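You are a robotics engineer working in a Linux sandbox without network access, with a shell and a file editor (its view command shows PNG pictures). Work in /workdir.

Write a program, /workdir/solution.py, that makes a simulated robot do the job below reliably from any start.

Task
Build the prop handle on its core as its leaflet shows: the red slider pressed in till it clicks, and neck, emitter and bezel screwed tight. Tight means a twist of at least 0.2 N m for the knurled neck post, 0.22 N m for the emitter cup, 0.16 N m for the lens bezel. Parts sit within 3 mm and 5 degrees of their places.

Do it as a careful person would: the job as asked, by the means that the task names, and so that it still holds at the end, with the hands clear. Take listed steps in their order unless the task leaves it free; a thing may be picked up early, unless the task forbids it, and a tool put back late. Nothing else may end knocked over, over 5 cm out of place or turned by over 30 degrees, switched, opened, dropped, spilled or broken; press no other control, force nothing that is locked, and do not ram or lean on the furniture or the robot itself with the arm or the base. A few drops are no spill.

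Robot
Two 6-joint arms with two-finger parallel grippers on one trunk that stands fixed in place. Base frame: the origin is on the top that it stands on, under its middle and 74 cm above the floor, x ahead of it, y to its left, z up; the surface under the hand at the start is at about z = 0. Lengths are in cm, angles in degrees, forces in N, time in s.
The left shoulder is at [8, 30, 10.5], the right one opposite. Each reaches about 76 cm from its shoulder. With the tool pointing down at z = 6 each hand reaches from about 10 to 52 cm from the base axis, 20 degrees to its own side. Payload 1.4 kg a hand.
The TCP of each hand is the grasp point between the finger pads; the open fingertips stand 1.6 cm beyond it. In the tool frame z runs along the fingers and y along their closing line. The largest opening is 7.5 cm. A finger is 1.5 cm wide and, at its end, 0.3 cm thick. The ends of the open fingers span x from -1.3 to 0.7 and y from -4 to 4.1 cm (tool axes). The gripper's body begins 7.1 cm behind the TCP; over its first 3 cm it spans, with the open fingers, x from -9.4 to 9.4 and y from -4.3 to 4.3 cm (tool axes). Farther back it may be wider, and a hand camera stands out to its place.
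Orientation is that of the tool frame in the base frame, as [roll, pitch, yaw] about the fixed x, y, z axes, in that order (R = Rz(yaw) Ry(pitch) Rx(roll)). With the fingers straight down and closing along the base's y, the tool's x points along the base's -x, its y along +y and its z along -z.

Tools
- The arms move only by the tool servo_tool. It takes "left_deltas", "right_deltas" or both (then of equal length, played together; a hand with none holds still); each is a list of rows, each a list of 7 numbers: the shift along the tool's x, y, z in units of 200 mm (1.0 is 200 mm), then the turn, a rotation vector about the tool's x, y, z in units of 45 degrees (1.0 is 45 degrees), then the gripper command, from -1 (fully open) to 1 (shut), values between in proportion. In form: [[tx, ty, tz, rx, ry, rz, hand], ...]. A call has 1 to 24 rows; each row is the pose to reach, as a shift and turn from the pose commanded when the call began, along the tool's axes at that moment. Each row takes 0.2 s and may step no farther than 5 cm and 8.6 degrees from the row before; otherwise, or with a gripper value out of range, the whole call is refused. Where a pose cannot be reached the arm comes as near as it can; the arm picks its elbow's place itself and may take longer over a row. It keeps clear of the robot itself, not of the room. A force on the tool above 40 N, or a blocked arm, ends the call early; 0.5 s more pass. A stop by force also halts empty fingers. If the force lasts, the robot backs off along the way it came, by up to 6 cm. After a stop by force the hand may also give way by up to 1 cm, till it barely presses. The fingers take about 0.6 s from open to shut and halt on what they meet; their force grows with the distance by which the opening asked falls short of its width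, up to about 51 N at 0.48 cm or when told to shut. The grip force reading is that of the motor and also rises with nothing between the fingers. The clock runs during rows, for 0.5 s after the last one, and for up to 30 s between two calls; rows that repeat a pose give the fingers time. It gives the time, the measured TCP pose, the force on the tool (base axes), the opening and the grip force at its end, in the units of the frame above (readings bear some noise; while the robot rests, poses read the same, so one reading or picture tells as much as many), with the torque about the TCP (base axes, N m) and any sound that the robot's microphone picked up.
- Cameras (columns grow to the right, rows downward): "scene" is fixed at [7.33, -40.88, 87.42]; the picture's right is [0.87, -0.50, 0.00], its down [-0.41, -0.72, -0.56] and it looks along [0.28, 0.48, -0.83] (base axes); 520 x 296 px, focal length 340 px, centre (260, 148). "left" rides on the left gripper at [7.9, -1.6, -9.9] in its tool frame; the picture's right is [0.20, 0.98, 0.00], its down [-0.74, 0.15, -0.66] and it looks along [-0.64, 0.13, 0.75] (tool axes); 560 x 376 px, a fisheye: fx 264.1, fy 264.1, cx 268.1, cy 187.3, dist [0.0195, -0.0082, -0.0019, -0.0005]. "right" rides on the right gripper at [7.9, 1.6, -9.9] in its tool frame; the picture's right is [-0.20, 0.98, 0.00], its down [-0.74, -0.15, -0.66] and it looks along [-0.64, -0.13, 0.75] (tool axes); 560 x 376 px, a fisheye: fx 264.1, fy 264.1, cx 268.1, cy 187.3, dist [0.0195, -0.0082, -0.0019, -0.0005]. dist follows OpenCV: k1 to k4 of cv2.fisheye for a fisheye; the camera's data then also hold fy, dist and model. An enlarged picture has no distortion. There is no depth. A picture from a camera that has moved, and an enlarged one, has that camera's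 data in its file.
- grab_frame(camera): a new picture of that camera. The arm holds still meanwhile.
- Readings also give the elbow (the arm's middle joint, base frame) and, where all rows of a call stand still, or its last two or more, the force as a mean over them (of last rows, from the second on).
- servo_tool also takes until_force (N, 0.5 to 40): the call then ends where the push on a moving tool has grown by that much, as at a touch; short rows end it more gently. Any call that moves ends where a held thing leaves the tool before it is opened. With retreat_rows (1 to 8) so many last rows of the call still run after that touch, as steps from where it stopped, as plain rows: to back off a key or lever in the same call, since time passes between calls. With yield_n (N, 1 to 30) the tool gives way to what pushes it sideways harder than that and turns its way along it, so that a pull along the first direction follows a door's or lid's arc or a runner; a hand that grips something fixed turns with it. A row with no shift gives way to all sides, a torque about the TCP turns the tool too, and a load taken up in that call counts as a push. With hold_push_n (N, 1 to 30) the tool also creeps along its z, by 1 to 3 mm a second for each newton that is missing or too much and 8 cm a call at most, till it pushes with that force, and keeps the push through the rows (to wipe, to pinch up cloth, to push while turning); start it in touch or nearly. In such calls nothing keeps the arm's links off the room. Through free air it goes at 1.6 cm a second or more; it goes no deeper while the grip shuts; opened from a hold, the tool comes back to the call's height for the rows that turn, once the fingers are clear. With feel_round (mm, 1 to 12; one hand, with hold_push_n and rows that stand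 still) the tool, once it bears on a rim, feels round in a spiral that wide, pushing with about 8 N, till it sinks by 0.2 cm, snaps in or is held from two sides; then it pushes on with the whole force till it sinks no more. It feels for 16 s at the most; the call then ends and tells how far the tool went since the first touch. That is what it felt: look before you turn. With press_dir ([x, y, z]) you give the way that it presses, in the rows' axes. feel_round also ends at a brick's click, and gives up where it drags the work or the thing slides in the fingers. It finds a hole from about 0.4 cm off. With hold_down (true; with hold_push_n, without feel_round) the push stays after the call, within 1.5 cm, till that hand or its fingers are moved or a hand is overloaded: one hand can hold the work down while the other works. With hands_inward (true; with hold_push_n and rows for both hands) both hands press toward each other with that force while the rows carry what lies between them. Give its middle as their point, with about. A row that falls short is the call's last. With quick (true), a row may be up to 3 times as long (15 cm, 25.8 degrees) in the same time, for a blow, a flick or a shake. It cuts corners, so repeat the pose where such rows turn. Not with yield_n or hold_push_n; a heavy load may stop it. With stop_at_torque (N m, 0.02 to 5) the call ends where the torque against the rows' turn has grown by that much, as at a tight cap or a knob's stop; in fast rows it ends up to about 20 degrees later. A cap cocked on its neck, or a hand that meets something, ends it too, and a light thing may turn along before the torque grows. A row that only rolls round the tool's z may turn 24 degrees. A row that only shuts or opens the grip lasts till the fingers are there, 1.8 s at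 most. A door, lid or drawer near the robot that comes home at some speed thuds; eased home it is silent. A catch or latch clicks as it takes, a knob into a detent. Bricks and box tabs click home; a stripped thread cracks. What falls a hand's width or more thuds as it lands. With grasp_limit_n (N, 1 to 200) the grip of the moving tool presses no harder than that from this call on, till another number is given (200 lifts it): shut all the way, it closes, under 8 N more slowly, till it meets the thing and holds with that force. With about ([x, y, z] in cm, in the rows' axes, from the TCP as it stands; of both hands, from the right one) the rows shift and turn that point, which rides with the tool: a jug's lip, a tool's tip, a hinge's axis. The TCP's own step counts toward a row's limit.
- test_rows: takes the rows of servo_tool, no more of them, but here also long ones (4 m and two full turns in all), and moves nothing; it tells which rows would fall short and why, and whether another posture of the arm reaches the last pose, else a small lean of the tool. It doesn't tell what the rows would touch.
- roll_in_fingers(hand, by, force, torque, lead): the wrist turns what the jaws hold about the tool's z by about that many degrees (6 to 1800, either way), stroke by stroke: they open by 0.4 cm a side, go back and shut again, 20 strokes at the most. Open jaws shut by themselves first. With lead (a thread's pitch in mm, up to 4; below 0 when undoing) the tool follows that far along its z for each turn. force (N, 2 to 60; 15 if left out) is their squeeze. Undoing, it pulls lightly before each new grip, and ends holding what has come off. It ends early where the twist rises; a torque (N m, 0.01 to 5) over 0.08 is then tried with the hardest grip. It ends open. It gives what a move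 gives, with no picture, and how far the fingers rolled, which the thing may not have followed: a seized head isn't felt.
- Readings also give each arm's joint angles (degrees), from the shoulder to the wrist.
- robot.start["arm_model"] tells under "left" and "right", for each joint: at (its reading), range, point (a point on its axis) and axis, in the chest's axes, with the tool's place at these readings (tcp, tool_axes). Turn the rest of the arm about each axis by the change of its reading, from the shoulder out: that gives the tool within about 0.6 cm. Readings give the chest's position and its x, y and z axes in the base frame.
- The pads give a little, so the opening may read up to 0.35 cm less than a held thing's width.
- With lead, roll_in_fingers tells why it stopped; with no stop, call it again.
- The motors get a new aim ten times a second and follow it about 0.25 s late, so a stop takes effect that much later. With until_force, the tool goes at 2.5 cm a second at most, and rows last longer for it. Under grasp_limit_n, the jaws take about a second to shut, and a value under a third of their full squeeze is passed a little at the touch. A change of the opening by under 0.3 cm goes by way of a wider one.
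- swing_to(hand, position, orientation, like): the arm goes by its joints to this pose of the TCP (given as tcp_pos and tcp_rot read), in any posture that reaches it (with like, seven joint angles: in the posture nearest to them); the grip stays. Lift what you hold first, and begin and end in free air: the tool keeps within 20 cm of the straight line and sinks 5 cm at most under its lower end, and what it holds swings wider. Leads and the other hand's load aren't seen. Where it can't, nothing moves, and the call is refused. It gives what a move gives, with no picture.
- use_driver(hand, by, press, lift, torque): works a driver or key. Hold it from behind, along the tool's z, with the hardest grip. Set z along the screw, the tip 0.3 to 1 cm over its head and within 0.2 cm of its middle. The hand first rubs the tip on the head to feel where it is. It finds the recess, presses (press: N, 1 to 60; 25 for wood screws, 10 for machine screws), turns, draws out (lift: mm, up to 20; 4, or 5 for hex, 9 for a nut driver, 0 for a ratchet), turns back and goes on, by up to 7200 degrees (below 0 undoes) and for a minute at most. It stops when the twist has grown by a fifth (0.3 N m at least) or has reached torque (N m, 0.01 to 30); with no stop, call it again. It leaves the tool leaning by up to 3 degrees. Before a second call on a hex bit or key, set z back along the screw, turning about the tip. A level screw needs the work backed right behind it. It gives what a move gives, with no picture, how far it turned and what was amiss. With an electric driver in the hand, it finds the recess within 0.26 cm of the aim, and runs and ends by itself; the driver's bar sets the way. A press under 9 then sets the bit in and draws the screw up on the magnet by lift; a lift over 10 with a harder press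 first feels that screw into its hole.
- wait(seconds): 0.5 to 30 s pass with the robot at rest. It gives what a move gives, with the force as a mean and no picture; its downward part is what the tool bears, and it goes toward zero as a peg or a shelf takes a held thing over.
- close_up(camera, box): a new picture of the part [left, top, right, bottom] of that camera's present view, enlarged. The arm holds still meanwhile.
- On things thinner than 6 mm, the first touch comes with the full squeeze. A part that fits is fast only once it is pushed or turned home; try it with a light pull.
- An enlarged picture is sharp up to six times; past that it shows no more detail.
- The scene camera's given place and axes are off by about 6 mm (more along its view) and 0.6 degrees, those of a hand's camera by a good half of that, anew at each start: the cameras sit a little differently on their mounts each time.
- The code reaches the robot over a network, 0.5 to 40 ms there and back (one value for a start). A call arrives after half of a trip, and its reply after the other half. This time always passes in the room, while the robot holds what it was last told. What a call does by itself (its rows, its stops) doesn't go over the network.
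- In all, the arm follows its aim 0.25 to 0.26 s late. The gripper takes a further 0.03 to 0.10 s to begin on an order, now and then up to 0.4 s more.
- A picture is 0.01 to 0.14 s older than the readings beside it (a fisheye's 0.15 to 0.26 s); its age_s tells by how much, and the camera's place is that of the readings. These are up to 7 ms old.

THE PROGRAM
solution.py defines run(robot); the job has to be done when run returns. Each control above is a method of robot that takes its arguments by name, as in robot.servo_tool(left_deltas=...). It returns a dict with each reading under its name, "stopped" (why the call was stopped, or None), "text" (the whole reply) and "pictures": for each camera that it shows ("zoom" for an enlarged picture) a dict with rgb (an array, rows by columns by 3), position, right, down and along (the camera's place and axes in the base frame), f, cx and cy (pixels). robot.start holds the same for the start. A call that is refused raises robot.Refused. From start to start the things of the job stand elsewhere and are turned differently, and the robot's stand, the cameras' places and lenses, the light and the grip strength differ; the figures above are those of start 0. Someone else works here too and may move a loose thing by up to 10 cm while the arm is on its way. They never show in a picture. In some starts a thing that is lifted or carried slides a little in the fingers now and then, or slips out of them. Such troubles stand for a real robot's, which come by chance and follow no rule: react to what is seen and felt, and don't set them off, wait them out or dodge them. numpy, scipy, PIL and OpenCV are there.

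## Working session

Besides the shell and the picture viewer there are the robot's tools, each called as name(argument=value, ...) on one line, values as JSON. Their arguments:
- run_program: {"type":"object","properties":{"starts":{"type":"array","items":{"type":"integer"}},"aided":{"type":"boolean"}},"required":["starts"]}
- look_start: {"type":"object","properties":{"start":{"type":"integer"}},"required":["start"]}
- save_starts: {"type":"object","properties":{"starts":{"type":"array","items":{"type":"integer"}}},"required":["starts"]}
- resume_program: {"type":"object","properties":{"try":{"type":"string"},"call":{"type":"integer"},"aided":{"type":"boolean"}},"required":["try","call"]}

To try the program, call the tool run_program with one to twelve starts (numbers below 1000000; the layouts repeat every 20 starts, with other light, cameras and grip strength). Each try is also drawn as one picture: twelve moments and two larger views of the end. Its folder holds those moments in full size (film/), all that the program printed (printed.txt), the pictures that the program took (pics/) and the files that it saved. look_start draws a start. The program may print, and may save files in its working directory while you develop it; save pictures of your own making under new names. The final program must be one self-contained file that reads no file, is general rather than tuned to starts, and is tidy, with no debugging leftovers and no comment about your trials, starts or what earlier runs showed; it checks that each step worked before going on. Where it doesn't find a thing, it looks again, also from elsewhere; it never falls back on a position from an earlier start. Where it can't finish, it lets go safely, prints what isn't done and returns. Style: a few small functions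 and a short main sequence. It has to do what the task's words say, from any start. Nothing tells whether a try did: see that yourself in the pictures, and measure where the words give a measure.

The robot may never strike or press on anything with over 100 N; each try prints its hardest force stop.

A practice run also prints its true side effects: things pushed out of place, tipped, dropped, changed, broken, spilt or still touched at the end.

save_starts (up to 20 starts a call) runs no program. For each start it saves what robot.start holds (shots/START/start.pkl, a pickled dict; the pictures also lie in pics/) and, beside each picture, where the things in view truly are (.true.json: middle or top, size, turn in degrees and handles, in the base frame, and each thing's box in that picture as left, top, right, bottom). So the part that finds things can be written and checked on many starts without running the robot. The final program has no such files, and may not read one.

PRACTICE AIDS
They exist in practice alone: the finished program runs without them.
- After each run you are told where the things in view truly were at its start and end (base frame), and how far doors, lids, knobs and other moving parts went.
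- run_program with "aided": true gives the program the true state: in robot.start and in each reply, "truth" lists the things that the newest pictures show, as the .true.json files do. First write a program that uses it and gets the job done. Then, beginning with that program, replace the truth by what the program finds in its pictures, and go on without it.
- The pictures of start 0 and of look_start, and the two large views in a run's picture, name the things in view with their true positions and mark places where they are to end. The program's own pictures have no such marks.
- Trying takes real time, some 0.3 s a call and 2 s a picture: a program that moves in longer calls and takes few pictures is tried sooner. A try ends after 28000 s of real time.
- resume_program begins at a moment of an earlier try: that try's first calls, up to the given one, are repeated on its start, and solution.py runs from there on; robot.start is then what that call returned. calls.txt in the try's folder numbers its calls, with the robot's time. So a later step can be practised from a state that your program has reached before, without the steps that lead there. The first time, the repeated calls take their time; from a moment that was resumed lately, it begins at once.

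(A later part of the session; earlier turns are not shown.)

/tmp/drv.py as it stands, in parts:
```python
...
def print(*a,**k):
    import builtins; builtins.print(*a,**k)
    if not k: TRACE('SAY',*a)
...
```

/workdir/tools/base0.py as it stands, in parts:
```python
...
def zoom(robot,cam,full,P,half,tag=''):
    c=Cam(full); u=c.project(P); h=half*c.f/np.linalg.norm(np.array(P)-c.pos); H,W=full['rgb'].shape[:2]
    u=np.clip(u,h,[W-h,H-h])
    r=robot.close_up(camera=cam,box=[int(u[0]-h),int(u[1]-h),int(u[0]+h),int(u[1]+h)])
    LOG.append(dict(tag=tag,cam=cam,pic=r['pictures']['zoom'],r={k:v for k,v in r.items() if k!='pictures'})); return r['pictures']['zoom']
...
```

View /workdir/v/ends.png

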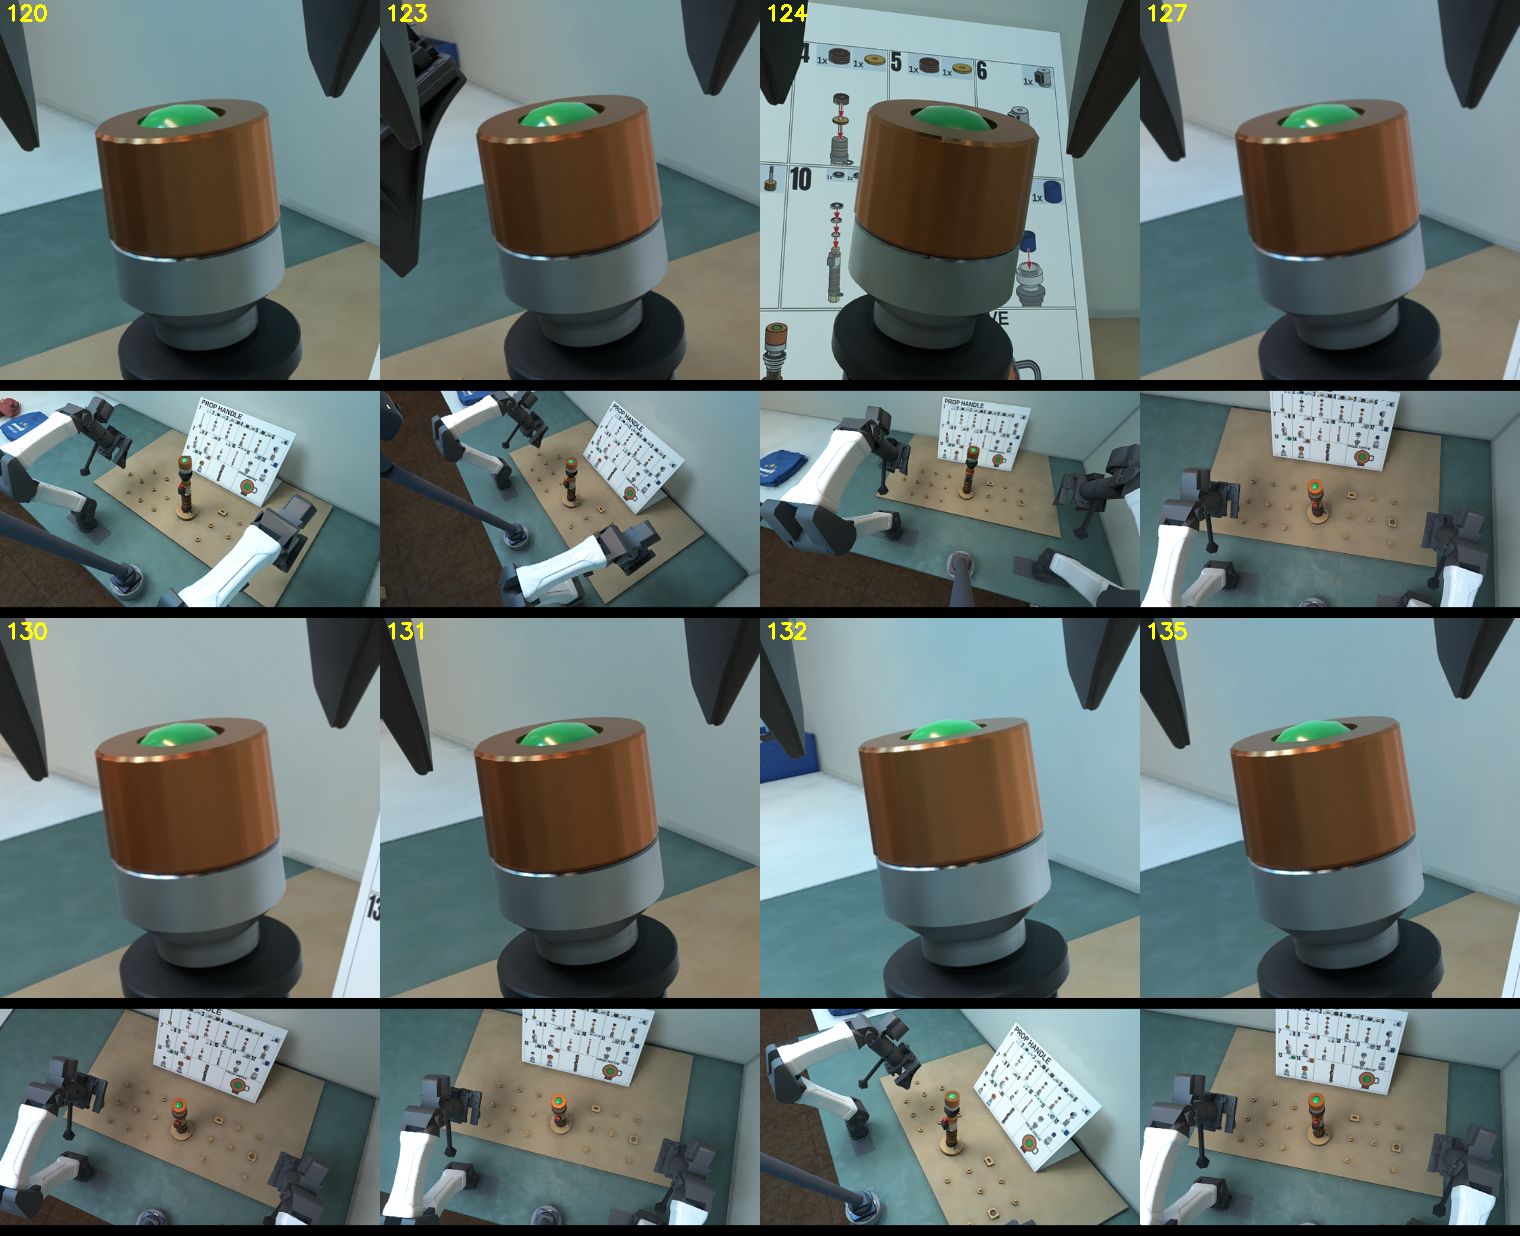

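run_program(starts=[141,142,145,146,148,149,153,154,156,157,158,159])

```text
start 141: the program ran to its end; ended at 1607 s after 979 calls; force stops 0; side effects: none; picture: runs/050_start141/film.png
truly, at the start (base frame, cm): belt ring middle [34.3, 19.1, 2.3], turned -90.0 degrees; ribbed collar middle [42.1, 35.0, 2.5], turned -90.0 degrees; leather grip ring middle [26.5, 27.5, 2.8], turned -90.0 degrees; brass spacer middle [34.3, 42.5, 2.3], turned -90.0 degrees; leather grip ring middle [42.1, 20.0, 2.8], turned -90.0 degrees; brass spacer middle [26.5, 35.0, 2.3], turned -90.0 degrees; leather grip ring middle [34.3, 27.5, 2.8], turned -90.0 degrees; brass spacer middle [26.5, 20.0, 2.3], turned -90.0 degrees; leather grip ring middle [42.1, 27.5, 2.8], turned -90.0 degrees; switch housing middle [33.6, 35.0, 4.1], turned -90.0 degrees; copper ring middle [26.5, -17.6, 2.4], turned -90.0 degrees; small cooling fin middle [26.5, -2.0, 2.5], turned -90.0 degrees; medium cooling fin middle [42.1, -17.6, 2.5], turned -90.0 degrees; large cooling fin middle [34.3, -2.0, 2.5], turned -90.0 degrees; lamp module middle [47.7, -19.0, 2.4], turned 52.0 degrees; green lens middle [16.5, 9.0, 1.0], turned 102.0 degrees
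truly, at the end (base frame, cm): belt ring middle [33.5, 8.1, 3.8], turned -89.0 degrees; ribbed collar middle [33.5, 9.0, 4.6], turned -146.0 degrees; leather grip ring middle [33.5, 9.0, 5.9], turned -73.0 degrees; brass spacer middle [33.5, 9.0, 6.9], turned -146.0 degrees; leather grip ring middle [33.4, 9.0, 8.0], turned -111.0 degrees; brass spacer middle [33.5, 9.0, 9.0], turned -145.0 degrees; leather grip ring middle [33.5, 9.0, 10.1], turned -109.0 degrees; brass spacer middle [33.5, 9.0, 11.1], turned -111.0 degrees; leather grip ring middle [33.5, 9.0, 12.2], turned -115.0 degrees; switch housing middle [32.8, 9.0, 15.1], turned -89.0 degrees; copper ring middle [33.5, 9.0, 17.5], turned -91.0 degrees; medium cooling fin middle [33.5, 9.0, 21.2], turned -61.0 degrees; large cooling fin middle [33.5, 9.0, 22.2], turned -98.0 degrees; green lens middle [33.5, 9.0, 27.2], turned 155.0 degrees; switch slider middle [31.1, 9.0, 17.0], turned -90.0 degrees; knurled neck post middle [33.5, 9.0, 20.8], turned -84.0 degrees
Mishap: the belt ring does not sit on the stack as it should.
The slider has clicked.
The neck is tight, at 0.36 N m.
The cup is tight, at 0.35 N m.
Mishap: the lens lies otherwise than it seemed.
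Mishap: the lens lies otherwise than it seemed.
Mishap: no grasp fits the lens as it lay.
The bezel is tight, at 0.29 N m.
The handle is built.

start 142: the program ran to its end; ended at 1453 s after 888 calls; force stops 0; side effects: none; picture: runs/050_start142/film.png
truly, at the start (base frame, cm): belt ring middle [29.3, 4.1, 2.3], turned -90.0 degrees; ribbed collar middle [37.1, 20.0, 2.5], turned -90.0 degrees; leather grip ring middle [21.5, 12.5, 2.8], turned -90.0 degrees; brass spacer middle [29.3, 27.5, 2.3], turned -90.0 degrees; leather grip ring middle [37.1, 5.0, 2.8], turned -90.0 degrees; leather grip ring middle [29.3, 12.5, 2.8], turned -90.0 degrees; brass spacer middle [21.5, 5.0, 2.3], turned -90.0 degrees; leather grip ring middle [37.1, 12.5, 2.8], turned -90.0 degrees; switch housing middle [28.6, 20.0, 4.1], turned -90.0 degrees; copper ring middle [21.5, -32.6, 2.4], turned -90.0 degrees; small cooling fin middle [21.5, -17.0, 2.5], turned -90.0 degrees; medium cooling fin middle [37.1, -32.6, 2.5], turned -90.0 degrees; large cooling fin middle [29.3, -17.0, 2.5], turned -90.0 degrees; lamp module middle [12.3, -0.2, 1.2], turned -103.0 degrees; green lens middle [18.6, -8.5, 2.2], turned 99.0 degrees; switch slider middle [37.1, -17.0, 3.0], turned -90.0 degrees
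truly, at the end (base frame, cm): belt ring middle [28.5, -6.9, 3.8], turned -88.0 degrees; ribbed collar middle [28.5, -6.0, 4.6], turned -124.0 degrees; leather grip ring middle [28.5, -6.0, 5.9], turned -97.0 degrees; brass spacer middle [28.5, -6.0, 6.9], turned -130.0 degrees; leather grip ring middle [28.5, -6.0, 8.0], turned -95.0 degrees; brass spacer middle [28.5, -6.0, 9.0], turned -166.0 degrees; leather grip ring middle [28.5, -6.0, 10.1], turned -126.0 degrees; brass spacer middle [28.5, -6.0, 11.1], turned -97.0 degrees; leather grip ring middle [28.5, -6.0, 12.2], turned -135.0 degrees; switch housing middle [27.8, -6.0, 15.1], turned -88.0 degrees; copper ring middle [28.5, -6.0, 17.5], turned -136.0 degrees; small cooling fin middle [28.5, -6.0, 20.2], turned -142.0 degrees; medium cooling fin middle [28.5, -6.0, 21.2], turned -35.0 degrees; large cooling fin middle [28.6, -6.0, 22.2], turned -70.0 degrees; green lens middle [28.6, -6.0, 27.2], turned 71.0 degrees; knurled neck post middle [28.5, -6.0, 20.8], turned -95.0 degrees
The slider has clicked.
The neck is tight, at 0.39 N m.
The cup is tight, at 0.39 N m.
The bezel is tight, at 0.29 N m.
The handle is built.

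start 145: the program ran to its end; ended at 1584 s after 979 calls; force stops 0; side effects: none; picture: runs/050_start145/film.png
truly, at the start (base frame, cm): belt ring middle [34.3, 14.1, 2.3], turned -90.0 degrees; ribbed collar middle [42.1, 30.0, 2.5], turned -90.0 degrees; leather grip ring middle [26.5, 22.5, 2.8], turned -90.0 degrees; brass spacer middle [34.3, 37.5, 2.3], turned -90.0 degrees; leather grip ring middle [42.1, 15.0, 2.8], turned -90.0 degrees; brass spacer middle [26.5, 30.0, 2.3], turned -90.0 degrees; leather grip ring middle [34.3, 22.5, 2.8], turned -90.0 degrees; brass spacer middle [26.5, 15.0, 2.3], turned -90.0 degrees; leather grip ring middle [42.1, 22.5, 2.8], turned -90.0 degrees; switch housing middle [33.6, 30.0, 4.1], turned -90.0 degrees; copper ring middle [26.5, -22.6, 2.4], turned -90.0 degrees; small cooling fin middle [26.5, -7.0, 2.5], turned -90.0 degrees; medium cooling fin middle [42.1, -22.6, 2.5], turned -90.0 degrees; large cooling fin middle [34.3, -7.0, 2.5], turned -90.0 degrees; lamp module middle [35.0, -28.9, 2.4], turned -126.0 degrees; green lens middle [18.4, -19.1, 1.0], turned 48.0 degrees
truly, at the end (base frame, cm): belt ring middle [33.4, 3.1, 3.8], turned -97.0 degrees; ribbed collar middle [33.5, 4.0, 4.6], turned -98.0 degrees; leather grip ring middle [33.5, 4.0, 5.9], turned -153.0 degrees; brass spacer middle [33.4, 4.0, 6.9], turned -81.0 degrees; leather grip ring middle [33.5, 4.0, 8.0], turned -117.0 degrees; brass spacer middle [33.5, 4.0, 9.0], turned -81.0 degrees; leather grip ring middle [33.5, 4.0, 10.1], turned -118.0 degrees; brass spacer middle [33.5, 4.0, 11.1], turned -83.0 degrees; leather grip ring middle [33.5, 4.0, 12.2], turned -121.0 degrees; switch housing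 middle [32.8, 4.0, 15.1], turned -88.0 degrees; copper ring middle [33.5, 4.0, 17.5], turned -58.0 degrees; large cooling fin middle [33.5, 4.0, 22.2], turned -104.0 degrees; green lens middle [33.4, 4.0, 27.2], turned 106.0 degrees; switch slider middle [31.1, 3.9, 16.9], turned -88.0 degrees; knurled neck post middle [33.5, 4.0, 20.8], turned -88.0 degrees; emitter cup middle [33.5, 4.0, 24.2], turned -108.0 degrees
Mishap: the left arm was stopped on its way: stopped in row 9 (left hand): the held thing left the tool; the commanded pose is now the measured one.
Mishap: the brass spacer has slipped from the fingers.
The slider has clicked.
The neck is tight, at 0.34 N m.
The cup is tight, at 0.37 N m.
Mishap: the lens lies otherwise than it seemed.
Mishap: the lens lies otherwise than it seemed.
The bezel is tight, at 0.32 N m.
The handle is built.

start 146: the program ran to its end; ended at 1587 s after 913 calls; force stops 0; side effects: none; picture: runs/050_start146/film.png
truly, at the start (base frame, cm): belt ring middle [29.3, 9.1, 2.3], turned -90.0 degrees; ribbed collar middle [37.1, 25.0, 2.5], turned -90.0 degrees; leather grip ring middle [21.5, 17.5, 2.8], turned -90.0 degrees; brass spacer middle [29.3, 32.5, 2.3], turned -90.0 degrees; leather grip ring middle [37.1, 10.0, 2.8], turned -90.0 degrees; brass spacer middle [21.5, 25.0, 2.3], turned -90.0 degrees; leather grip ring middle [29.3, 17.5, 2.8], turned -90.0 degrees; brass spacer middle [21.5, 10.0, 2.3], turned -90.0 degrees; leather grip ring middle [37.1, 17.5, 2.8], turned -90.0 degrees; switch housing middle [28.6, 25.0, 4.1], turned -90.0 degrees; copper ring middle [21.5, -27.6, 2.4], turned -90.0 degrees; small cooling fin middle [21.5, -12.0, 2.5], turned -90.0 degrees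; medium cooling fin middle [37.1, -27.6, 2.5], turned -90.0 degrees; large cooling fin middle [29.3, -12.0, 2.5], turned -90.0 degrees; lamp module middle [11.5, -18.0, 1.2], turned 146.0 degrees; green lens middle [12.2, -0.7, 1.0], turned -77.0 degrees
truly, at the end (base frame, cm): belt ring middle [28.5, -1.9, 3.8], turned -89.0 degrees; ribbed collar middle [28.5, -1.0, 4.6], turned -128.0 degrees; leather grip ring middle [28.5, -1.0, 5.9], turned -56.0 degrees; brass spacer middle [28.5, -1.0, 6.9], turned -128.0 degrees; leather grip ring middle [28.5, -1.0, 8.0], turned -128.0 degrees; brass spacer middle [28.5, -1.0, 9.0], turned 160.0 degrees; leather grip ring middle [28.5, -1.1, 10.1], turned -128.0 degrees; brass spacer middle [28.5, -1.0, 11.1], turned -93.0 degrees; leather grip ring middle [28.5, -1.0, 12.2], turned -132.0 degrees; switch housing middle [27.7, -1.0, 15.1], turned -89.0 degrees; copper ring middle [28.4, -1.0, 17.5], turned -31.0 degrees; medium cooling fin middle [28.5, -1.0, 21.2], turned -65.0 degrees; large cooling fin middle [28.5, -1.0, 22.2], turned -102.0 degrees; lamp module middle [28.5, -1.0, 25.6], turned -153.0 degrees; green lens middle [28.6, -1.0, 27.2], turned -122.0 degrees; switch slider middle [26.0, -1.1, 17.0], turned -88.0 degrees
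The slider has clicked.
The neck is tight, at 0.33 N m.
The cup is tight, at 0.39 N m.
Mishap: the fingers have not got hold of the lamp.
Mishap: the fingers have not got hold of the lamp.
Mishap: the fingers have not got hold of the bezel.
Mishap: no grasp fits the bezel as it lay.
The bezel is tight, at 0.35 N m.
The handle is built.

start 148: the program ran to its end; ended at 1436 s after 887 calls; force stops 0; side effects: none; picture: runs/050_start148/film.png
truly, at the start (base frame, cm): belt ring middle [29.3, 9.1, 2.3], turned -90.0 degrees; ribbed collar middle [37.1, 25.0, 2.5], turned -90.0 degrees; leather grip ring middle [21.5, 17.5, 2.8], turned -90.0 degrees; brass spacer middle [29.3, 32.5, 2.3], turned -90.0 degrees; leather grip ring middle [37.1, 10.0, 2.8], turned -90.0 degrees; brass spacer middle [21.5, 25.0, 2.3], turned -90.0 degrees; leather grip ring middle [29.3, 17.5, 2.8], turned -90.0 degrees; brass spacer middle [21.5, 10.0, 2.3], turned -90.0 degrees; leather grip ring middle [37.1, 17.5, 2.8], turned -90.0 degrees; switch housing middle [28.6, 25.0, 4.1], turned -90.0 degrees; copper ring middle [21.5, -27.6, 2.4], turned -90.0 degrees; small cooling fin middle [21.5, -12.0, 2.5], turned -90.0 degrees; medium cooling fin middle [37.1, -27.6, 2.5], turned -90.0 degrees; large cooling fin middle [29.3, -12.0, 2.5], turned -90.0 degrees; lamp module middle [39.3, -34.9, 2.4], turned -142.0 degrees; green lens middle [41.5, -7.3, 2.2], turned -63.0 degrees
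truly, at the end (base frame, cm): belt ring middle [28.5, -1.9, 3.8], turned -88.0 degrees; ribbed collar middle [28.5, -1.0, 4.6], turned -126.0 degrees; leather grip ring middle [28.5, -0.9, 5.9], turned -162.0 degrees; brass spacer middle [28.5, -1.0, 6.9], turned -162.0 degrees; leather grip ring middle [28.5, -0.9, 8.0], turned -126.0 degrees; brass spacer middle [28.5, -1.0, 9.0], turned 163.0 degrees; leather grip ring middle [28.5, -1.0, 10.1], turned -126.0 degrees; brass spacer middle [28.5, -1.0, 11.1], turned -91.0 degrees; leather grip ring middle [28.5, -1.0, 12.2], turned -130.0 degrees; switch housing middle [27.7, -1.0, 15.1], turned -90.0 degrees; copper ring middle [28.5, -1.0, 17.5], turned -29.0 degrees; small cooling fin middle [28.5, -1.0, 20.2], turned -100.0 degrees; medium cooling fin middle [28.5, -1.0, 21.2], turned -66.0 degrees; large cooling fin middle [28.5, -1.0, 22.2], turned -102.0 degrees; green lens middle [28.5, -1.0, 27.2], turned -41.0 degrees; switch slider middle [26.0, -1.0, 17.0], turned -90.0 degrees
The slider has clicked.
The neck is tight, at 0.35 N m.
The cup is tight, at 0.37 N m.
The bezel is tight, at 0.27 N m.
The handle is built.

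start 149: the program ran to its end; ended at 1508 s after 908 calls; force stops 0; side effects: none; picture: runs/050_start149/film.png
truly, at the start (base frame, cm): belt ring middle [34.3, 9.1, 2.3], turned -90.0 degrees; ribbed collar middle [42.1, 25.0, 2.5], turned -90.0 degrees; leather grip ring middle [26.5, 17.5, 2.8], turned -90.0 degrees; brass spacer middle [34.3, 32.5, 2.3], turned -90.0 degrees; leather grip ring middle [42.1, 10.0, 2.8], turned -90.0 degrees; brass spacer middle [26.5, 25.0, 2.3], turned -90.0 degrees; leather grip ring middle [34.3, 17.5, 2.8], turned -90.0 degrees; brass spacer middle [26.5, 10.0, 2.3], turned -90.0 degrees; leather grip ring middle [42.1, 17.5, 2.8], turned -90.0 degrees; switch housing middle [33.6, 25.0, 4.1], turned -90.0 degrees; copper ring middle [26.5, -27.6, 2.4], turned -90.0 degrees; small cooling fin middle [26.5, -12.0, 2.5], turned -90.0 degrees; medium cooling fin middle [42.1, -27.6, 2.5], turned -90.0 degrees; large cooling fin middle [34.3, -12.0, 2.5], turned -90.0 degrees; lamp module middle [34.3, -46.6, 1.3], turned -10.0 degrees; green lens middle [24.6, -36.7, 2.2], turned 143.0 degrees
truly, at the end (base frame, cm): belt ring middle [33.5, -1.9, 3.8], turned -89.0 degrees; ribbed collar middle [33.5, -1.0, 4.6], turned -123.0 degrees; leather grip ring middle [33.5, -0.9, 5.9], turned -85.0 degrees; brass spacer middle [33.5, -1.0, 6.9], turned -159.0 degrees; leather grip ring middle [33.5, -1.0, 8.0], turned -123.0 degrees; brass spacer middle [33.5, -1.0, 9.0], turned -88.0 degrees; leather grip ring middle [33.5, -1.0, 10.1], turned -123.0 degrees; brass spacer middle [33.5, -1.0, 11.1], turned -90.0 degrees; leather grip ring middle [33.5, -1.0, 12.2], turned -128.0 degrees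; switch housing middle [32.7, -1.0, 15.1], turned -89.0 degrees; copper ring middle [33.5, -1.0, 17.5], turned -137.0 degrees; small cooling fin middle [33.5, -1.0, 20.2], turned -105.0 degrees; medium cooling fin middle [33.5, -1.0, 21.2], turned -72.0 degrees; large cooling fin middle [33.5, -1.0, 22.2], turned -72.0 degrees; green lens middle [33.5, -1.0, 27.2], turned -117.0 degrees; switch slider middle [31.0, -1.0, 17.0], turned -88.0 degrees
The slider has clicked.
The neck is tight, at 0.32 N m.
The cup is tight, at 0.41 N m.
The bezel is tight, at 0.30 N m.
The handle is built.

start 153: the program ran to its end; ended at 1618 s after 953 calls; force stops 0; side effects: none; picture: runs/050_start153/film.png
truly, at the start (base frame, cm): belt ring middle [34.3, 24.1, 2.3], turned -90.0 degrees; ribbed collar middle [42.1, 40.0, 2.5], turned -90.0 degrees; leather grip ring middle [26.5, 32.5, 2.8], turned -90.0 degrees; brass spacer middle [34.3, 47.5, 2.3], turned -90.0 degrees; leather grip ring middle [42.1, 25.0, 2.8], turned -90.0 degrees; brass spacer middle [26.5, 40.0, 2.3], turned -90.0 degrees; leather grip ring middle [34.3, 32.5, 2.8], turned -90.0 degrees; brass spacer middle [26.5, 25.0, 2.3], turned -90.0 degrees; leather grip ring middle [42.1, 32.5, 2.8], turned -90.0 degrees; switch housing middle [33.6, 40.0, 4.1], turned -90.0 degrees; copper ring middle [26.5, -12.6, 2.4], turned -90.0 degrees; small cooling fin middle [26.5, 3.0, 2.5], turned -90.0 degrees; medium cooling fin middle [42.1, -12.6, 2.5], turned -90.0 degrees; large cooling fin middle [34.3, 3.0, 2.5], turned -90.0 degrees; lamp module middle [47.4, -7.1, 2.4], turned 19.0 degrees; green lens middle [17.7, 9.6, 1.0], turned 84.0 degrees
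truly, at the end (base frame, cm): ribbed collar middle [33.5, 14.0, 4.6], turned -140.0 degrees; leather grip ring middle [33.4, 14.0, 5.9], turned -176.0 degrees; leather grip ring middle [33.5, 14.0, 8.0], turned -101.0 degrees; leather grip ring middle [33.5, 14.0, 10.1], turned -140.0 degrees; brass spacer middle [33.5, 14.0, 11.1], turned -70.0 degrees; leather grip ring middle [33.5, 14.0, 12.2], turned -143.0 degrees; switch housing middle [32.7, 13.9, 15.1], turned -87.0 degrees; copper ring middle [33.4, 14.0, 17.5], turned -160.0 degrees; medium cooling fin middle [33.5, 14.0, 21.2], turned -58.0 degrees; large cooling fin middle [33.5, 13.9, 22.2], turned -112.0 degrees; green lens middle [33.5, 14.0, 27.2], turned 115.0 degrees; switch slider middle [31.0, 13.9, 17.1], turned -87.0 degrees; knurled neck post middle [33.5, 14.0, 20.8], turned -118.0 degrees; emitter cup middle [33.5, 14.0, 24.2], turned -118.0 degrees; lens bezel middle [33.5, 14.0, 26.6], turned 124.0 degrees; prop handle project board middle [47.0, 14.0, 1.6], turned -90.0 degrees
The slider has clicked.
The neck is tight, at 0.35 N m.
The cup is tight, at 0.38 N m.
Mishap: the fingers have not got hold of the lens.
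Mishap: the left arm was stopped on its way: stopped in row 12 (left hand): the held thing left the tool; the commanded pose is now the measured one.
The bezel is tight, at 0.29 N m.
The handle is built.

start 154: the program ran to its end; ended at 1539 s after 903 calls; force stops 0; side effects: none; picture: runs/050_start154/film.png
truly, at the start (base frame, cm): belt ring middle [34.3, 14.1, 2.3], turned -90.0 degrees; ribbed collar middle [42.1, 30.0, 2.5], turned -90.0 degrees; leather grip ring middle [26.5, 22.5, 2.8], turned -90.0 degrees; brass spacer middle [34.3, 37.5, 2.3], turned -90.0 degrees; leather grip ring middle [42.1, 15.0, 2.8], turned -90.0 degrees; brass spacer middle [26.5, 30.0, 2.3], turned -90.0 degrees; leather grip ring middle [34.3, 22.5, 2.8], turned -90.0 degrees; brass spacer middle [26.5, 15.0, 2.3], turned -90.0 degrees; leather grip ring middle [42.1, 22.5, 2.8], turned -90.0 degrees; switch housing middle [33.6, 30.0, 4.1], turned -90.0 degrees; copper ring middle [26.5, -22.6, 2.4], turned -90.0 degrees; small cooling fin middle [26.5, -7.0, 2.5], turned -90.0 degrees; medium cooling fin middle [42.1, -22.6, 2.5], turned -90.0 degrees; large cooling fin middle [34.3, -7.0, 2.5], turned -90.0 degrees; lamp module middle [40.7, 6.4, 2.4], turned -151.0 degrees; green lens middle [43.3, -32.7, 2.2], turned -43.0 degrees
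truly, at the end (base frame, cm): belt ring middle [33.5, 3.1, 3.8], turned -92.0 degrees; ribbed collar middle [33.5, 4.0, 4.6], turned -164.0 degrees; leather grip ring middle [33.5, 4.0, 5.9], turned -154.0 degrees; brass spacer middle [33.5, 4.0, 6.9], turned -154.0 degrees; leather grip ring middle [33.5, 4.0, 8.0], turned -120.0 degrees; brass spacer middle [33.5, 4.0, 9.0], turned 170.0 degrees; leather grip ring middle [33.5, 4.0, 10.1], turned -119.0 degrees; brass spacer middle [33.5, 4.0, 11.1], turned -84.0 degrees; leather grip ring middle [33.5, 4.0, 12.2], turned -123.0 degrees; switch housing middle [32.7, 4.0, 15.1], turned -92.0 degrees; copper ring middle [33.5, 4.0, 17.5], turned -60.0 degrees; small cooling fin middle [33.5, 4.0, 20.2], turned -99.0 degrees; medium cooling fin middle [33.5, 4.0, 21.2], turned -63.0 degrees; large cooling fin middle [33.5, 4.0, 22.2], turned -99.0 degrees; lamp module middle [33.5, 4.0, 25.6], turned -149.0 degrees; green lens middle [33.5, 4.0, 27.2], turned -6.0 degrees
Mishap: the belt ring does not sit on the stack as it should.
The slider has clicked.
The neck is tight, at 0.39 N m.
The cup is tight, at 0.39 N m.
The bezel is tight, at 0.32 N m.
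The handle is built.

start 156: the program ran to its end; ended at 1572 s after 949 calls; force stops 0; side effects: none; picture: runs/050_start156/film.png
truly, at the start (base frame, cm): belt ring middle [34.3, 9.1, 2.3], turned -90.0 degrees; ribbed collar middle [42.1, 25.0, 2.5], turned -90.0 degrees; leather grip ring middle [26.5, 17.5, 2.8], turned -90.0 degrees; brass spacer middle [34.3, 32.5, 2.3], turned -90.0 degrees; leather grip ring middle [42.1, 10.0, 2.8], turned -90.0 degrees; brass spacer middle [26.5, 25.0, 2.3], turned -90.0 degrees; leather grip ring middle [34.3, 17.5, 2.8], turned -90.0 degrees; brass spacer middle [26.5, 10.0, 2.3], turned -90.0 degrees; leather grip ring middle [42.1, 17.5, 2.8], turned -90.0 degrees; switch housing middle [33.6, 25.0, 4.1], turned -90.0 degrees; copper ring middle [26.5, -27.6, 2.4], turned -90.0 degrees; small cooling fin middle [26.5, -12.0, 2.5], turned -90.0 degrees; medium cooling fin middle [42.1, -27.6, 2.5], turned -90.0 degrees; large cooling fin middle [34.3, -12.0, 2.5], turned -90.0 degrees; lamp module middle [24.9, 4.1, 2.4], turned 35.0 degrees; green lens middle [33.4, -41.7, 2.2], turned 163.0 degrees
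truly, at the end (base frame, cm): belt ring middle [33.5, -1.9, 3.8], turned -89.0 degrees; ribbed collar middle [33.5, -1.0, 4.6], turned -122.0 degrees; leather grip ring middle [33.5, -1.0, 5.9], turned -122.0 degrees; brass spacer middle [33.5, -1.0, 6.9], turned -158.0 degrees; leather grip ring middle [33.5, -1.0, 8.0], turned -122.0 degrees; brass spacer middle [33.5, -1.0, 9.0], turned -87.0 degrees; leather grip ring middle [33.5, -1.1, 10.1], turned -122.0 degrees; brass spacer middle [33.5, -1.0, 11.1], turned -88.0 degrees; leather grip ring middle [33.5, -1.0, 12.2], turned -126.0 degrees; switch housing middle [32.8, -1.0, 15.1], turned -89.0 degrees; copper ring middle [33.5, -1.0, 17.5], turned -137.0 degrees; small cooling fin middle [33.5, -1.0, 20.2], turned -108.0 degrees; medium cooling fin middle [33.5, -1.0, 21.2], turned -72.0 degrees; large cooling fin middle [33.5, -1.0, 22.2], turned -73.0 degrees; lamp module middle [33.5, -1.0, 25.6], turned 30.0 degrees; green lens middle [33.5, -1.0, 27.2], turned -141.0 degrees
Mishap: the belt ring does not sit on the stack as it should.
Mishap: the belt ring does not sit on the stack as it should.
The slider has clicked.
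The neck is tight, at 0.33 N m.
The cup is tight, at 0.36 N m.
The bezel is tight, at 0.35 N m.
The handle is built.

start 157: the program ran to its end; ended at 1509 s after 916 calls; force stops 0; side effects: none; picture: runs/050_start157/film.png
truly, at the start (base frame, cm): belt ring middle [34.3, 14.1, 2.3], turned -90.0 degrees; ribbed collar middle [42.1, 30.0, 2.5], turned -90.0 degrees; leather grip ring middle [26.5, 22.5, 2.8], turned -90.0 degrees; brass spacer middle [34.3, 37.5, 2.3], turned -90.0 degrees; leather grip ring middle [42.1, 15.0, 2.8], turned -90.0 degrees; brass spacer middle [26.5, 30.0, 2.3], turned -90.0 degrees; leather grip ring middle [34.3, 22.5, 2.8], turned -90.0 degrees; brass spacer middle [26.5, 15.0, 2.3], turned -90.0 degrees; leather grip ring middle [42.1, 22.5, 2.8], turned -90.0 degrees; switch housing middle [33.6, 30.0, 4.1], turned -90.0 degrees; copper ring middle [26.5, -22.6, 2.4], turned -90.0 degrees; small cooling fin middle [26.5, -7.0, 2.5], turned -90.0 degrees; medium cooling fin middle [42.1, -22.6, 2.5], turned -90.0 degrees; large cooling fin middle [34.3, -7.0, 2.5], turned -90.0 degrees; lamp module middle [28.3, 3.2, 2.4], turned 163.0 degrees; green lens middle [49.6, -7.1, 2.2], turned 4.0 degrees
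truly, at the end (base frame, cm): belt ring middle [33.5, 3.1, 3.8], turned -90.0 degrees; ribbed collar middle [33.5, 4.0, 4.6], turned -126.0 degrees; leather grip ring middle [33.5, 4.0, 5.9], turned -155.0 degrees; brass spacer middle [33.5, 4.0, 6.9], turned -155.0 degrees; leather grip ring middle [33.5, 4.0, 8.0], turned -125.0 degrees; brass spacer middle [33.5, 4.0, 9.0], turned -84.0 degrees; leather grip ring middle [33.5, 4.0, 10.1], turned -119.0 degrees; brass spacer middle [33.5, 4.0, 11.1], turned -85.0 degrees; leather grip ring middle [33.5, 4.0, 12.2], turned -124.0 degrees; switch housing middle [32.7, 4.0, 15.1], turned -91.0 degrees; copper ring middle [33.4, 4.0, 17.5], turned -55.0 degrees; medium cooling fin middle [33.5, 4.0, 21.2], turned -64.0 degrees; large cooling fin middle [33.5, 4.0, 22.2], turned -105.0 degrees; green lens middle [33.5, 4.0, 27.2], turned 28.0 degrees; switch slider middle [31.0, 4.0, 17.0], turned -90.0 degrees; knurled neck post middle [33.5, 4.0, 20.8], turned -90.0 degrees
Mishap: the belt ring does not sit on the stack as it should.
The slider has clicked.
Mishap: the fingers have not got hold of the copper ring.
The neck is tight, at 0.33 N m.
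The cup is tight, at 0.37 N m.
The bezel is tight, at 0.33 N m.
The handle is built.

start 158: the program ran to its end; ended at 1477 s after 895 calls; force stops 0; side effects: none; picture: runs/050_start158/film.png
truly, at the start (base frame, cm): belt ring middle [34.3, 19.1, 2.3], turned -90.0 degrees; ribbed collar middle [42.1, 35.0, 2.5], turned -90.0 degrees; leather grip ring middle [26.5, 27.5, 2.8], turned -90.0 degrees; brass spacer middle [34.3, 42.5, 2.3], turned -90.0 degrees; leather grip ring middle [42.1, 20.0, 2.8], turned -90.0 degrees; brass spacer middle [26.5, 35.0, 2.3], turned -90.0 degrees; leather grip ring middle [34.3, 27.5, 2.8], turned -90.0 degrees; brass spacer middle [26.5, 20.0, 2.3], turned -90.0 degrees; leather grip ring middle [42.1, 27.5, 2.8], turned -90.0 degrees; switch housing middle [33.6, 35.0, 4.1], turned -90.0 degrees; copper ring middle [26.5, -17.6, 2.4], turned -90.0 degrees; small cooling fin middle [26.5, -2.0, 2.5], turned -90.0 degrees; medium cooling fin middle [42.1, -17.6, 2.5], turned -90.0 degrees; large cooling fin middle [34.3, -2.0, 2.5], turned -90.0 degrees; lamp module middle [19.2, 10.0, 1.2], turned 118.0 degrees; green lens middle [46.5, 3.1, 2.2], turned -178.0 degrees
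truly, at the end (base frame, cm): belt ring middle [33.5, 8.2, 3.8], turned -89.0 degrees; ribbed collar middle [33.5, 9.0, 4.6], turned -147.0 degrees; leather grip ring middle [33.5, 9.0, 5.9], turned -69.0 degrees; brass spacer middle [33.5, 9.0, 6.9], turned -146.0 degrees; leather grip ring middle [33.5, 9.0, 8.0], turned -112.0 degrees; brass spacer middle [33.5, 9.0, 9.0], turned -148.0 degrees; leather grip ring middle [33.5, 9.0, 10.1], turned -112.0 degrees; switch housing middle [32.7, 9.1, 15.1], turned -91.0 degrees; copper ring middle [33.5, 9.0, 17.5], turned -84.0 degrees; medium cooling fin middle [33.5, 9.0, 21.2], turned -63.0 degrees; large cooling fin middle [33.5, 9.0, 22.2], turned -99.0 degrees; green lens middle [33.5, 9.0, 27.2], turned -155.0 degrees; switch slider middle [31.0, 9.1, 17.0], turned -92.0 degrees; emitter cup middle [33.5, 9.0, 24.2], turned -108.0 degrees; lens bezel middle [33.5, 9.0, 26.6], turned 33.0 degrees; handle core middle [33.5, 9.0, 10.2], turned -91.0 degrees
The slider has clicked.
The neck is tight, at 0.43 N m.
The cup is tight, at 0.38 N m.
Mishap: the fingers have not got hold of the lamp.
The bezel is tight, at 0.34 N m.
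The handle is built.

start 159: the program ran to its end; ended at 1546 s after 967 calls; force stops 0; side effects: none; picture: runs/050_start159/film.png
truly, at the start (base frame, cm): belt ring middle [34.3, 9.1, 2.3], turned -90.0 degrees; ribbed collar middle [42.1, 25.0, 2.5], turned -90.0 degrees; leather grip ring middle [26.5, 17.5, 2.8], turned -90.0 degrees; brass spacer middle [34.3, 32.5, 2.3], turned -90.0 degrees; leather grip ring middle [42.1, 10.0, 2.8], turned -90.0 degrees; brass spacer middle [26.5, 25.0, 2.3], turned -90.0 degrees; leather grip ring middle [34.3, 17.5, 2.8], turned -90.0 degrees; brass spacer middle [26.5, 10.0, 2.3], turned -90.0 degrees; leather grip ring middle [42.1, 17.5, 2.8], turned -90.0 degrees; switch housing middle [33.6, 25.0, 4.1], turned -90.0 degrees; copper ring middle [26.5, -27.6, 2.4], turned -90.0 degrees; small cooling fin middle [26.5, -12.0, 2.5], turned -90.0 degrees; medium cooling fin middle [42.1, -27.6, 2.5], turned -90.0 degrees; large cooling fin middle [34.3, -12.0, 2.5], turned -90.0 degrees; lamp module middle [48.1, -25.2, 2.4], turned -55.0 degrees; green lens middle [44.7, -34.8, 2.2], turned 42.0 degrees
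truly, at the end (base frame, cm): belt ring middle [33.5, -1.8, 3.8], turned -88.0 degrees; ribbed collar middle [33.5, -1.0, 4.6], turned -123.0 degrees; leather grip ring middle [33.5, -0.9, 5.9], turned -124.0 degrees; brass spacer middle [33.5, -0.9, 6.9], turned -160.0 degrees; leather grip ring middle [33.5, -1.0, 8.0], turned -127.0 degrees; brass spacer middle [33.5, -1.0, 9.0], turned -83.0 degrees; leather grip ring middle [33.5, -1.0, 10.1], turned -129.0 degrees; brass spacer middle [33.5, -1.0, 11.1], turned -89.0 degrees; leather grip ring middle [33.5, -1.0, 12.2], turned -134.0 degrees; switch housing middle [32.7, -1.0, 15.1], turned -91.0 degrees; copper ring middle [33.5, -1.0, 17.5], turned 175.0 degrees; small cooling fin middle [33.5, -1.0, 20.2], turned -108.0 degrees; medium cooling fin middle [33.5, -1.0, 21.2], turned -73.0 degrees; large cooling fin middle [33.5, -1.0, 22.2], turned -74.0 degrees; lamp module middle [33.5, -1.0, 25.6], turned -2.0 degrees; green lens middle [33.5, -1.0, 27.2], turned 74.0 degrees
The slider has clicked.
Mishap: the right arm was stopped on its way: stopped in row 1 (right hand): the held thing left the tool; the commanded pose is now the measured one.
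The neck is tight, at 0.34 N m.
The cup is tight, at 0.41 N m.
Mishap: the fingers have not got hold of the lens.
Mishap: the lens is not where it was.
The bezel is tight, at 0.35 N m.
The handle is built.
```

```bash
cd /workdir; python3 - <<'E'
import cv2,numpy as np,glob
z=sorted(glob.glob('runs/050_start145/pics/*zoom.png'),key=lambda f:int(f.split('/')[-1].split('_')[0]))
z=[f for f in z if 45<int(f.split('/')[-1].split('_')[0])<215][:48]
ims=[]
for f in z:
    a=cv2.resize(cv2.imread(f)[::-1,::-1],(220,220),interpolation=cv2.INTER_AREA); cv2.putText(a,f.split('/')[-1][:3],(3,16),0,.55,(0,255,255),2); ims.append(a)
while len(ims)%8: ims.append(ims[0]*0)
cv2.imwrite('v/a.png',np.vstack([np.hstack(ims[i:i+8]) for i in range(0,len(ims),8)]))
E
sed -n 60,70p runs/050_start145/calls.txt
```

```text
60 128.1 s close_up
61 129.1 s servo_tool
62 130.1 s servo_tool
63 131.0 s servo_tool
64 133.5 s servo_tool
65 137.0 s servo_tool
66 137.9 s servo_tool
67 139.9 s servo_tool
68 139.9 s close_up
69 151.4 s servo_tool
70 151.4 s grab_frame
```

View /workdir/v/a.png

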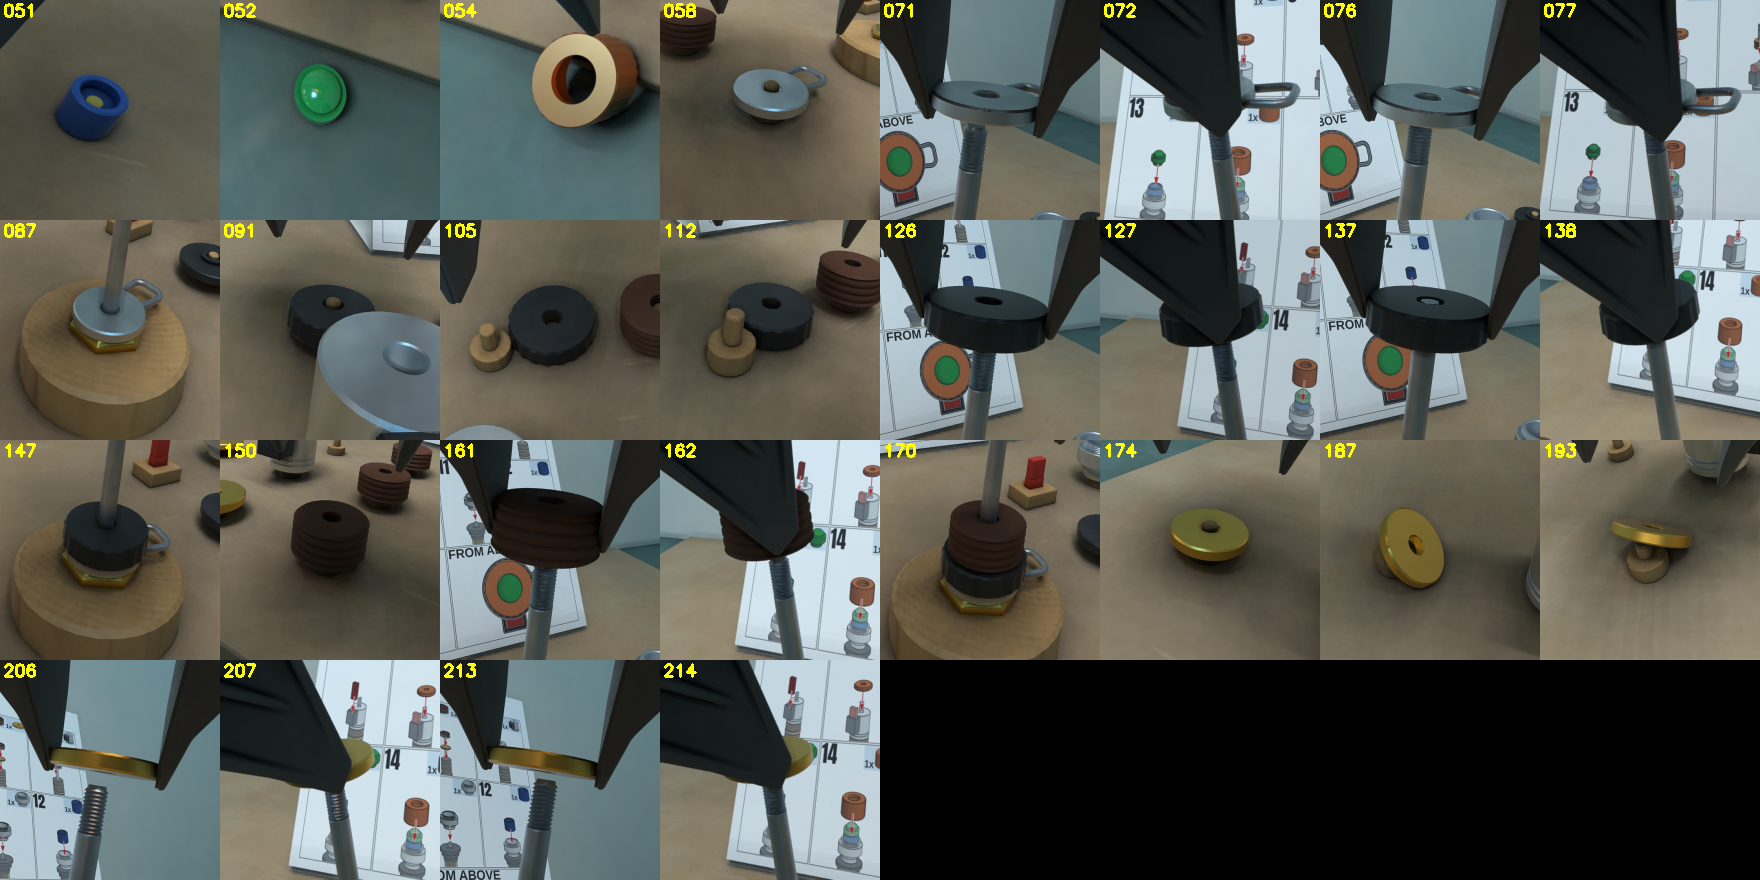

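```bash
cd /workdir && python3 - <<'E'
import glob
z=sorted(int(f.split('/')[-1].split('_')[0]) for f in glob.glob('runs/050_start145/pics/*zoom.png'))
c=[l.split()[:2] for l in open('runs/050_start145/calls.txt') if 'close_up' in l]
print(len(z),len(c)); print([(a,b[0]) for a,b in zip(z,c)][:130])
E
cat > solution.py <<'E'
def run(robot):
    for cam in ('left', 'scene'):
        ts = robot.grab_frame(camera=cam)['truth']
        ts = ts['things'] if isinstance(ts, dict) and 'things' in ts else ts
        print([(t['name'], t['centre'], t['yaw']) for t in ts if any(k in t['name'] for k in ('belt', 'collar', 'core', 'board'))])
E
```

```text
135 135
[(6, '4'), (27, '20'), (51, '38'), (52, '39'), (54, '40'), (58, '43'), (71, '54'), (72, '55'), (76, '59'), (77, '60'), (87, '68'), (91, '71'), (105, '84'), (112, '89'), (126, '101'), (127, '102'), (137, '111'), (138, '112'), (147, '120'), (150, '123'), (161, '133'), (162, '134'), (170, '141'), (174, '144'), (187, '156'), (193, '161'), (206, '173'), (207, '174'), (213, '180'), (214, '181'), (223, '189'), (226, '192'), (237, '202'), (238, '203'), (248, '212'), (252, '216'), (264, '227'), (265, '228'), (274, '237'), (278, '240'), (288, '250'), (289, '251'), (296, '258'), (297, '259'), (307, '268'), (310, '271'), (321, '281'), (322, '282'), (328, '288'), (329, '289'), (335, '295'), (336, '296'), (345, '304'), (346, '305'), (353, '312'), (354, '313'), (362, '321'), (363, '322'), (370, '329'), (371, '330'), (380, '338'), (383, '341'), (393, '351'), (394, '352'), (402, '359'), (407, '364'), (420, '376'), (421, '377'), (430, '386'), (436, '391'), (447, '402'), (448, '403'), (452, '407'), (453, '408'), (464, '418'), (468, '422'), (482, '435'), (483, '436'), (488, '441'), (489, '442'), (497, '450'), (501, '454'), (514, '466'), (515, '467'),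 (521, '473'), (522, '474'), (623, '571'), (626, '574'), (638, '586'), (639, '587'), (645, '593'), (646, '594'), (653, '600'), (654, '601'), (660, '607'), (664, '611'), (675, '622'), (676, '623'), (680, '627'), (681, '628'), (690, '637'), (694, '640'), (705, '651'), (706, '652'), (712, '658'), (713, '659'), (721, '667'), (722, '668'), (727, '673'), (728, '674'), (736, '682'), (739, '685'), (751, '696'), (752, '697'), (758, '703'), (759, '704'), (861, '803'), (865, '807'), (876, '818'), (877, '819'), (880, '822'), (881, '823'), (888, '829'), (895, '836'), (901, '842'), (907, '847'), (920, '860'), (921, '861'), (926, '866'), (927, '867')]
```

resume_program(try="050_start145", call=68, aided=true)

```text
start 145: the program ran to its end; ended at 140 s after 2 calls; force stops 0; side effects: none; picture: runs/051_start145/film.png
truly, at the start (base frame, cm): belt ring middle [34.3, 14.1, 2.3], turned -90.0 degrees; ribbed collar middle [42.1, 30.0, 2.5], turned -90.0 degrees; leather grip ring middle [26.5, 22.5, 2.8], turned -90.0 degrees; brass spacer middle [34.3, 37.5, 2.3], turned -90.0 degrees; leather grip ring middle [42.1, 15.0, 2.8], turned -90.0 degrees; brass spacer middle [26.5, 30.0, 2.3], turned -90.0 degrees; leather grip ring middle [34.3, 22.5, 2.8], turned -90.0 degrees; brass spacer middle [26.5, 15.0, 2.3], turned -90.0 degrees; leather grip ring middle [42.1, 22.5, 2.8], turned -90.0 degrees; switch housing middle [33.6, 30.0, 4.1], turned -90.0 degrees; copper ring middle [26.5, -22.6, 2.4], turned -90.0 degrees; small cooling fin middle [26.5, -7.0, 2.5], turned -90.0 degrees; medium cooling fin middle [42.1, -22.6, 2.5], turned -90.0 degrees; large cooling fin middle [34.3, -7.0, 2.5], turned -90.0 degrees; lamp module middle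 [35.0, -28.9, 2.4], turned -126.0 degrees; green lens middle [18.4, -19.1, 1.0], turned 48.0 degrees
truly, at the end (base frame, cm): belt ring middle [33.6, 3.1, 3.9], turned -88.0 degrees; ribbed collar middle [42.1, 30.0, 2.5], turned -90.0 degrees; leather grip ring middle [26.5, 22.5, 2.8], turned -90.0 degrees; brass spacer middle [34.3, 37.5, 2.3], turned -90.0 degrees; leather grip ring middle [42.1, 15.0, 2.8], turned -90.0 degrees; brass spacer middle [26.5, 30.0, 2.3], turned -90.0 degrees; leather grip ring middle [34.3, 22.5, 2.8], turned -90.0 degrees; brass spacer middle [26.5, 15.0, 2.3], turned -90.0 degrees; leather grip ring middle [42.1, 22.5, 2.8], turned -90.0 degrees; switch housing middle [33.6, 30.0, 4.1], turned -90.0 degrees; copper ring middle [26.5, -22.6, 2.4], turned -90.0 degrees; small cooling fin middle [26.5, -7.0, 2.5], turned -90.0 degrees; medium cooling fin middle [42.1, -22.6, 2.5], turned -90.0 degrees; large cooling fin middle [34.3, -7.0, 2.5], turned -90.0 degrees; lamp module middle [35.0, -28.9, 2.4], turned -126.0 degrees; green lens middle [18.4, -19.1, 1.0], turned 48.0 degrees
[('belt ring', [33.6, 3.1, 3.9], -88.0), ('ribbed collar', [42.1, 30.0, 2.5], -90.0)]
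[('belt ring', [33.6, 3.1, 3.9], -88.0), ('ribbed collar', [42.1, 30.0, 2.5], -90.0)]
```

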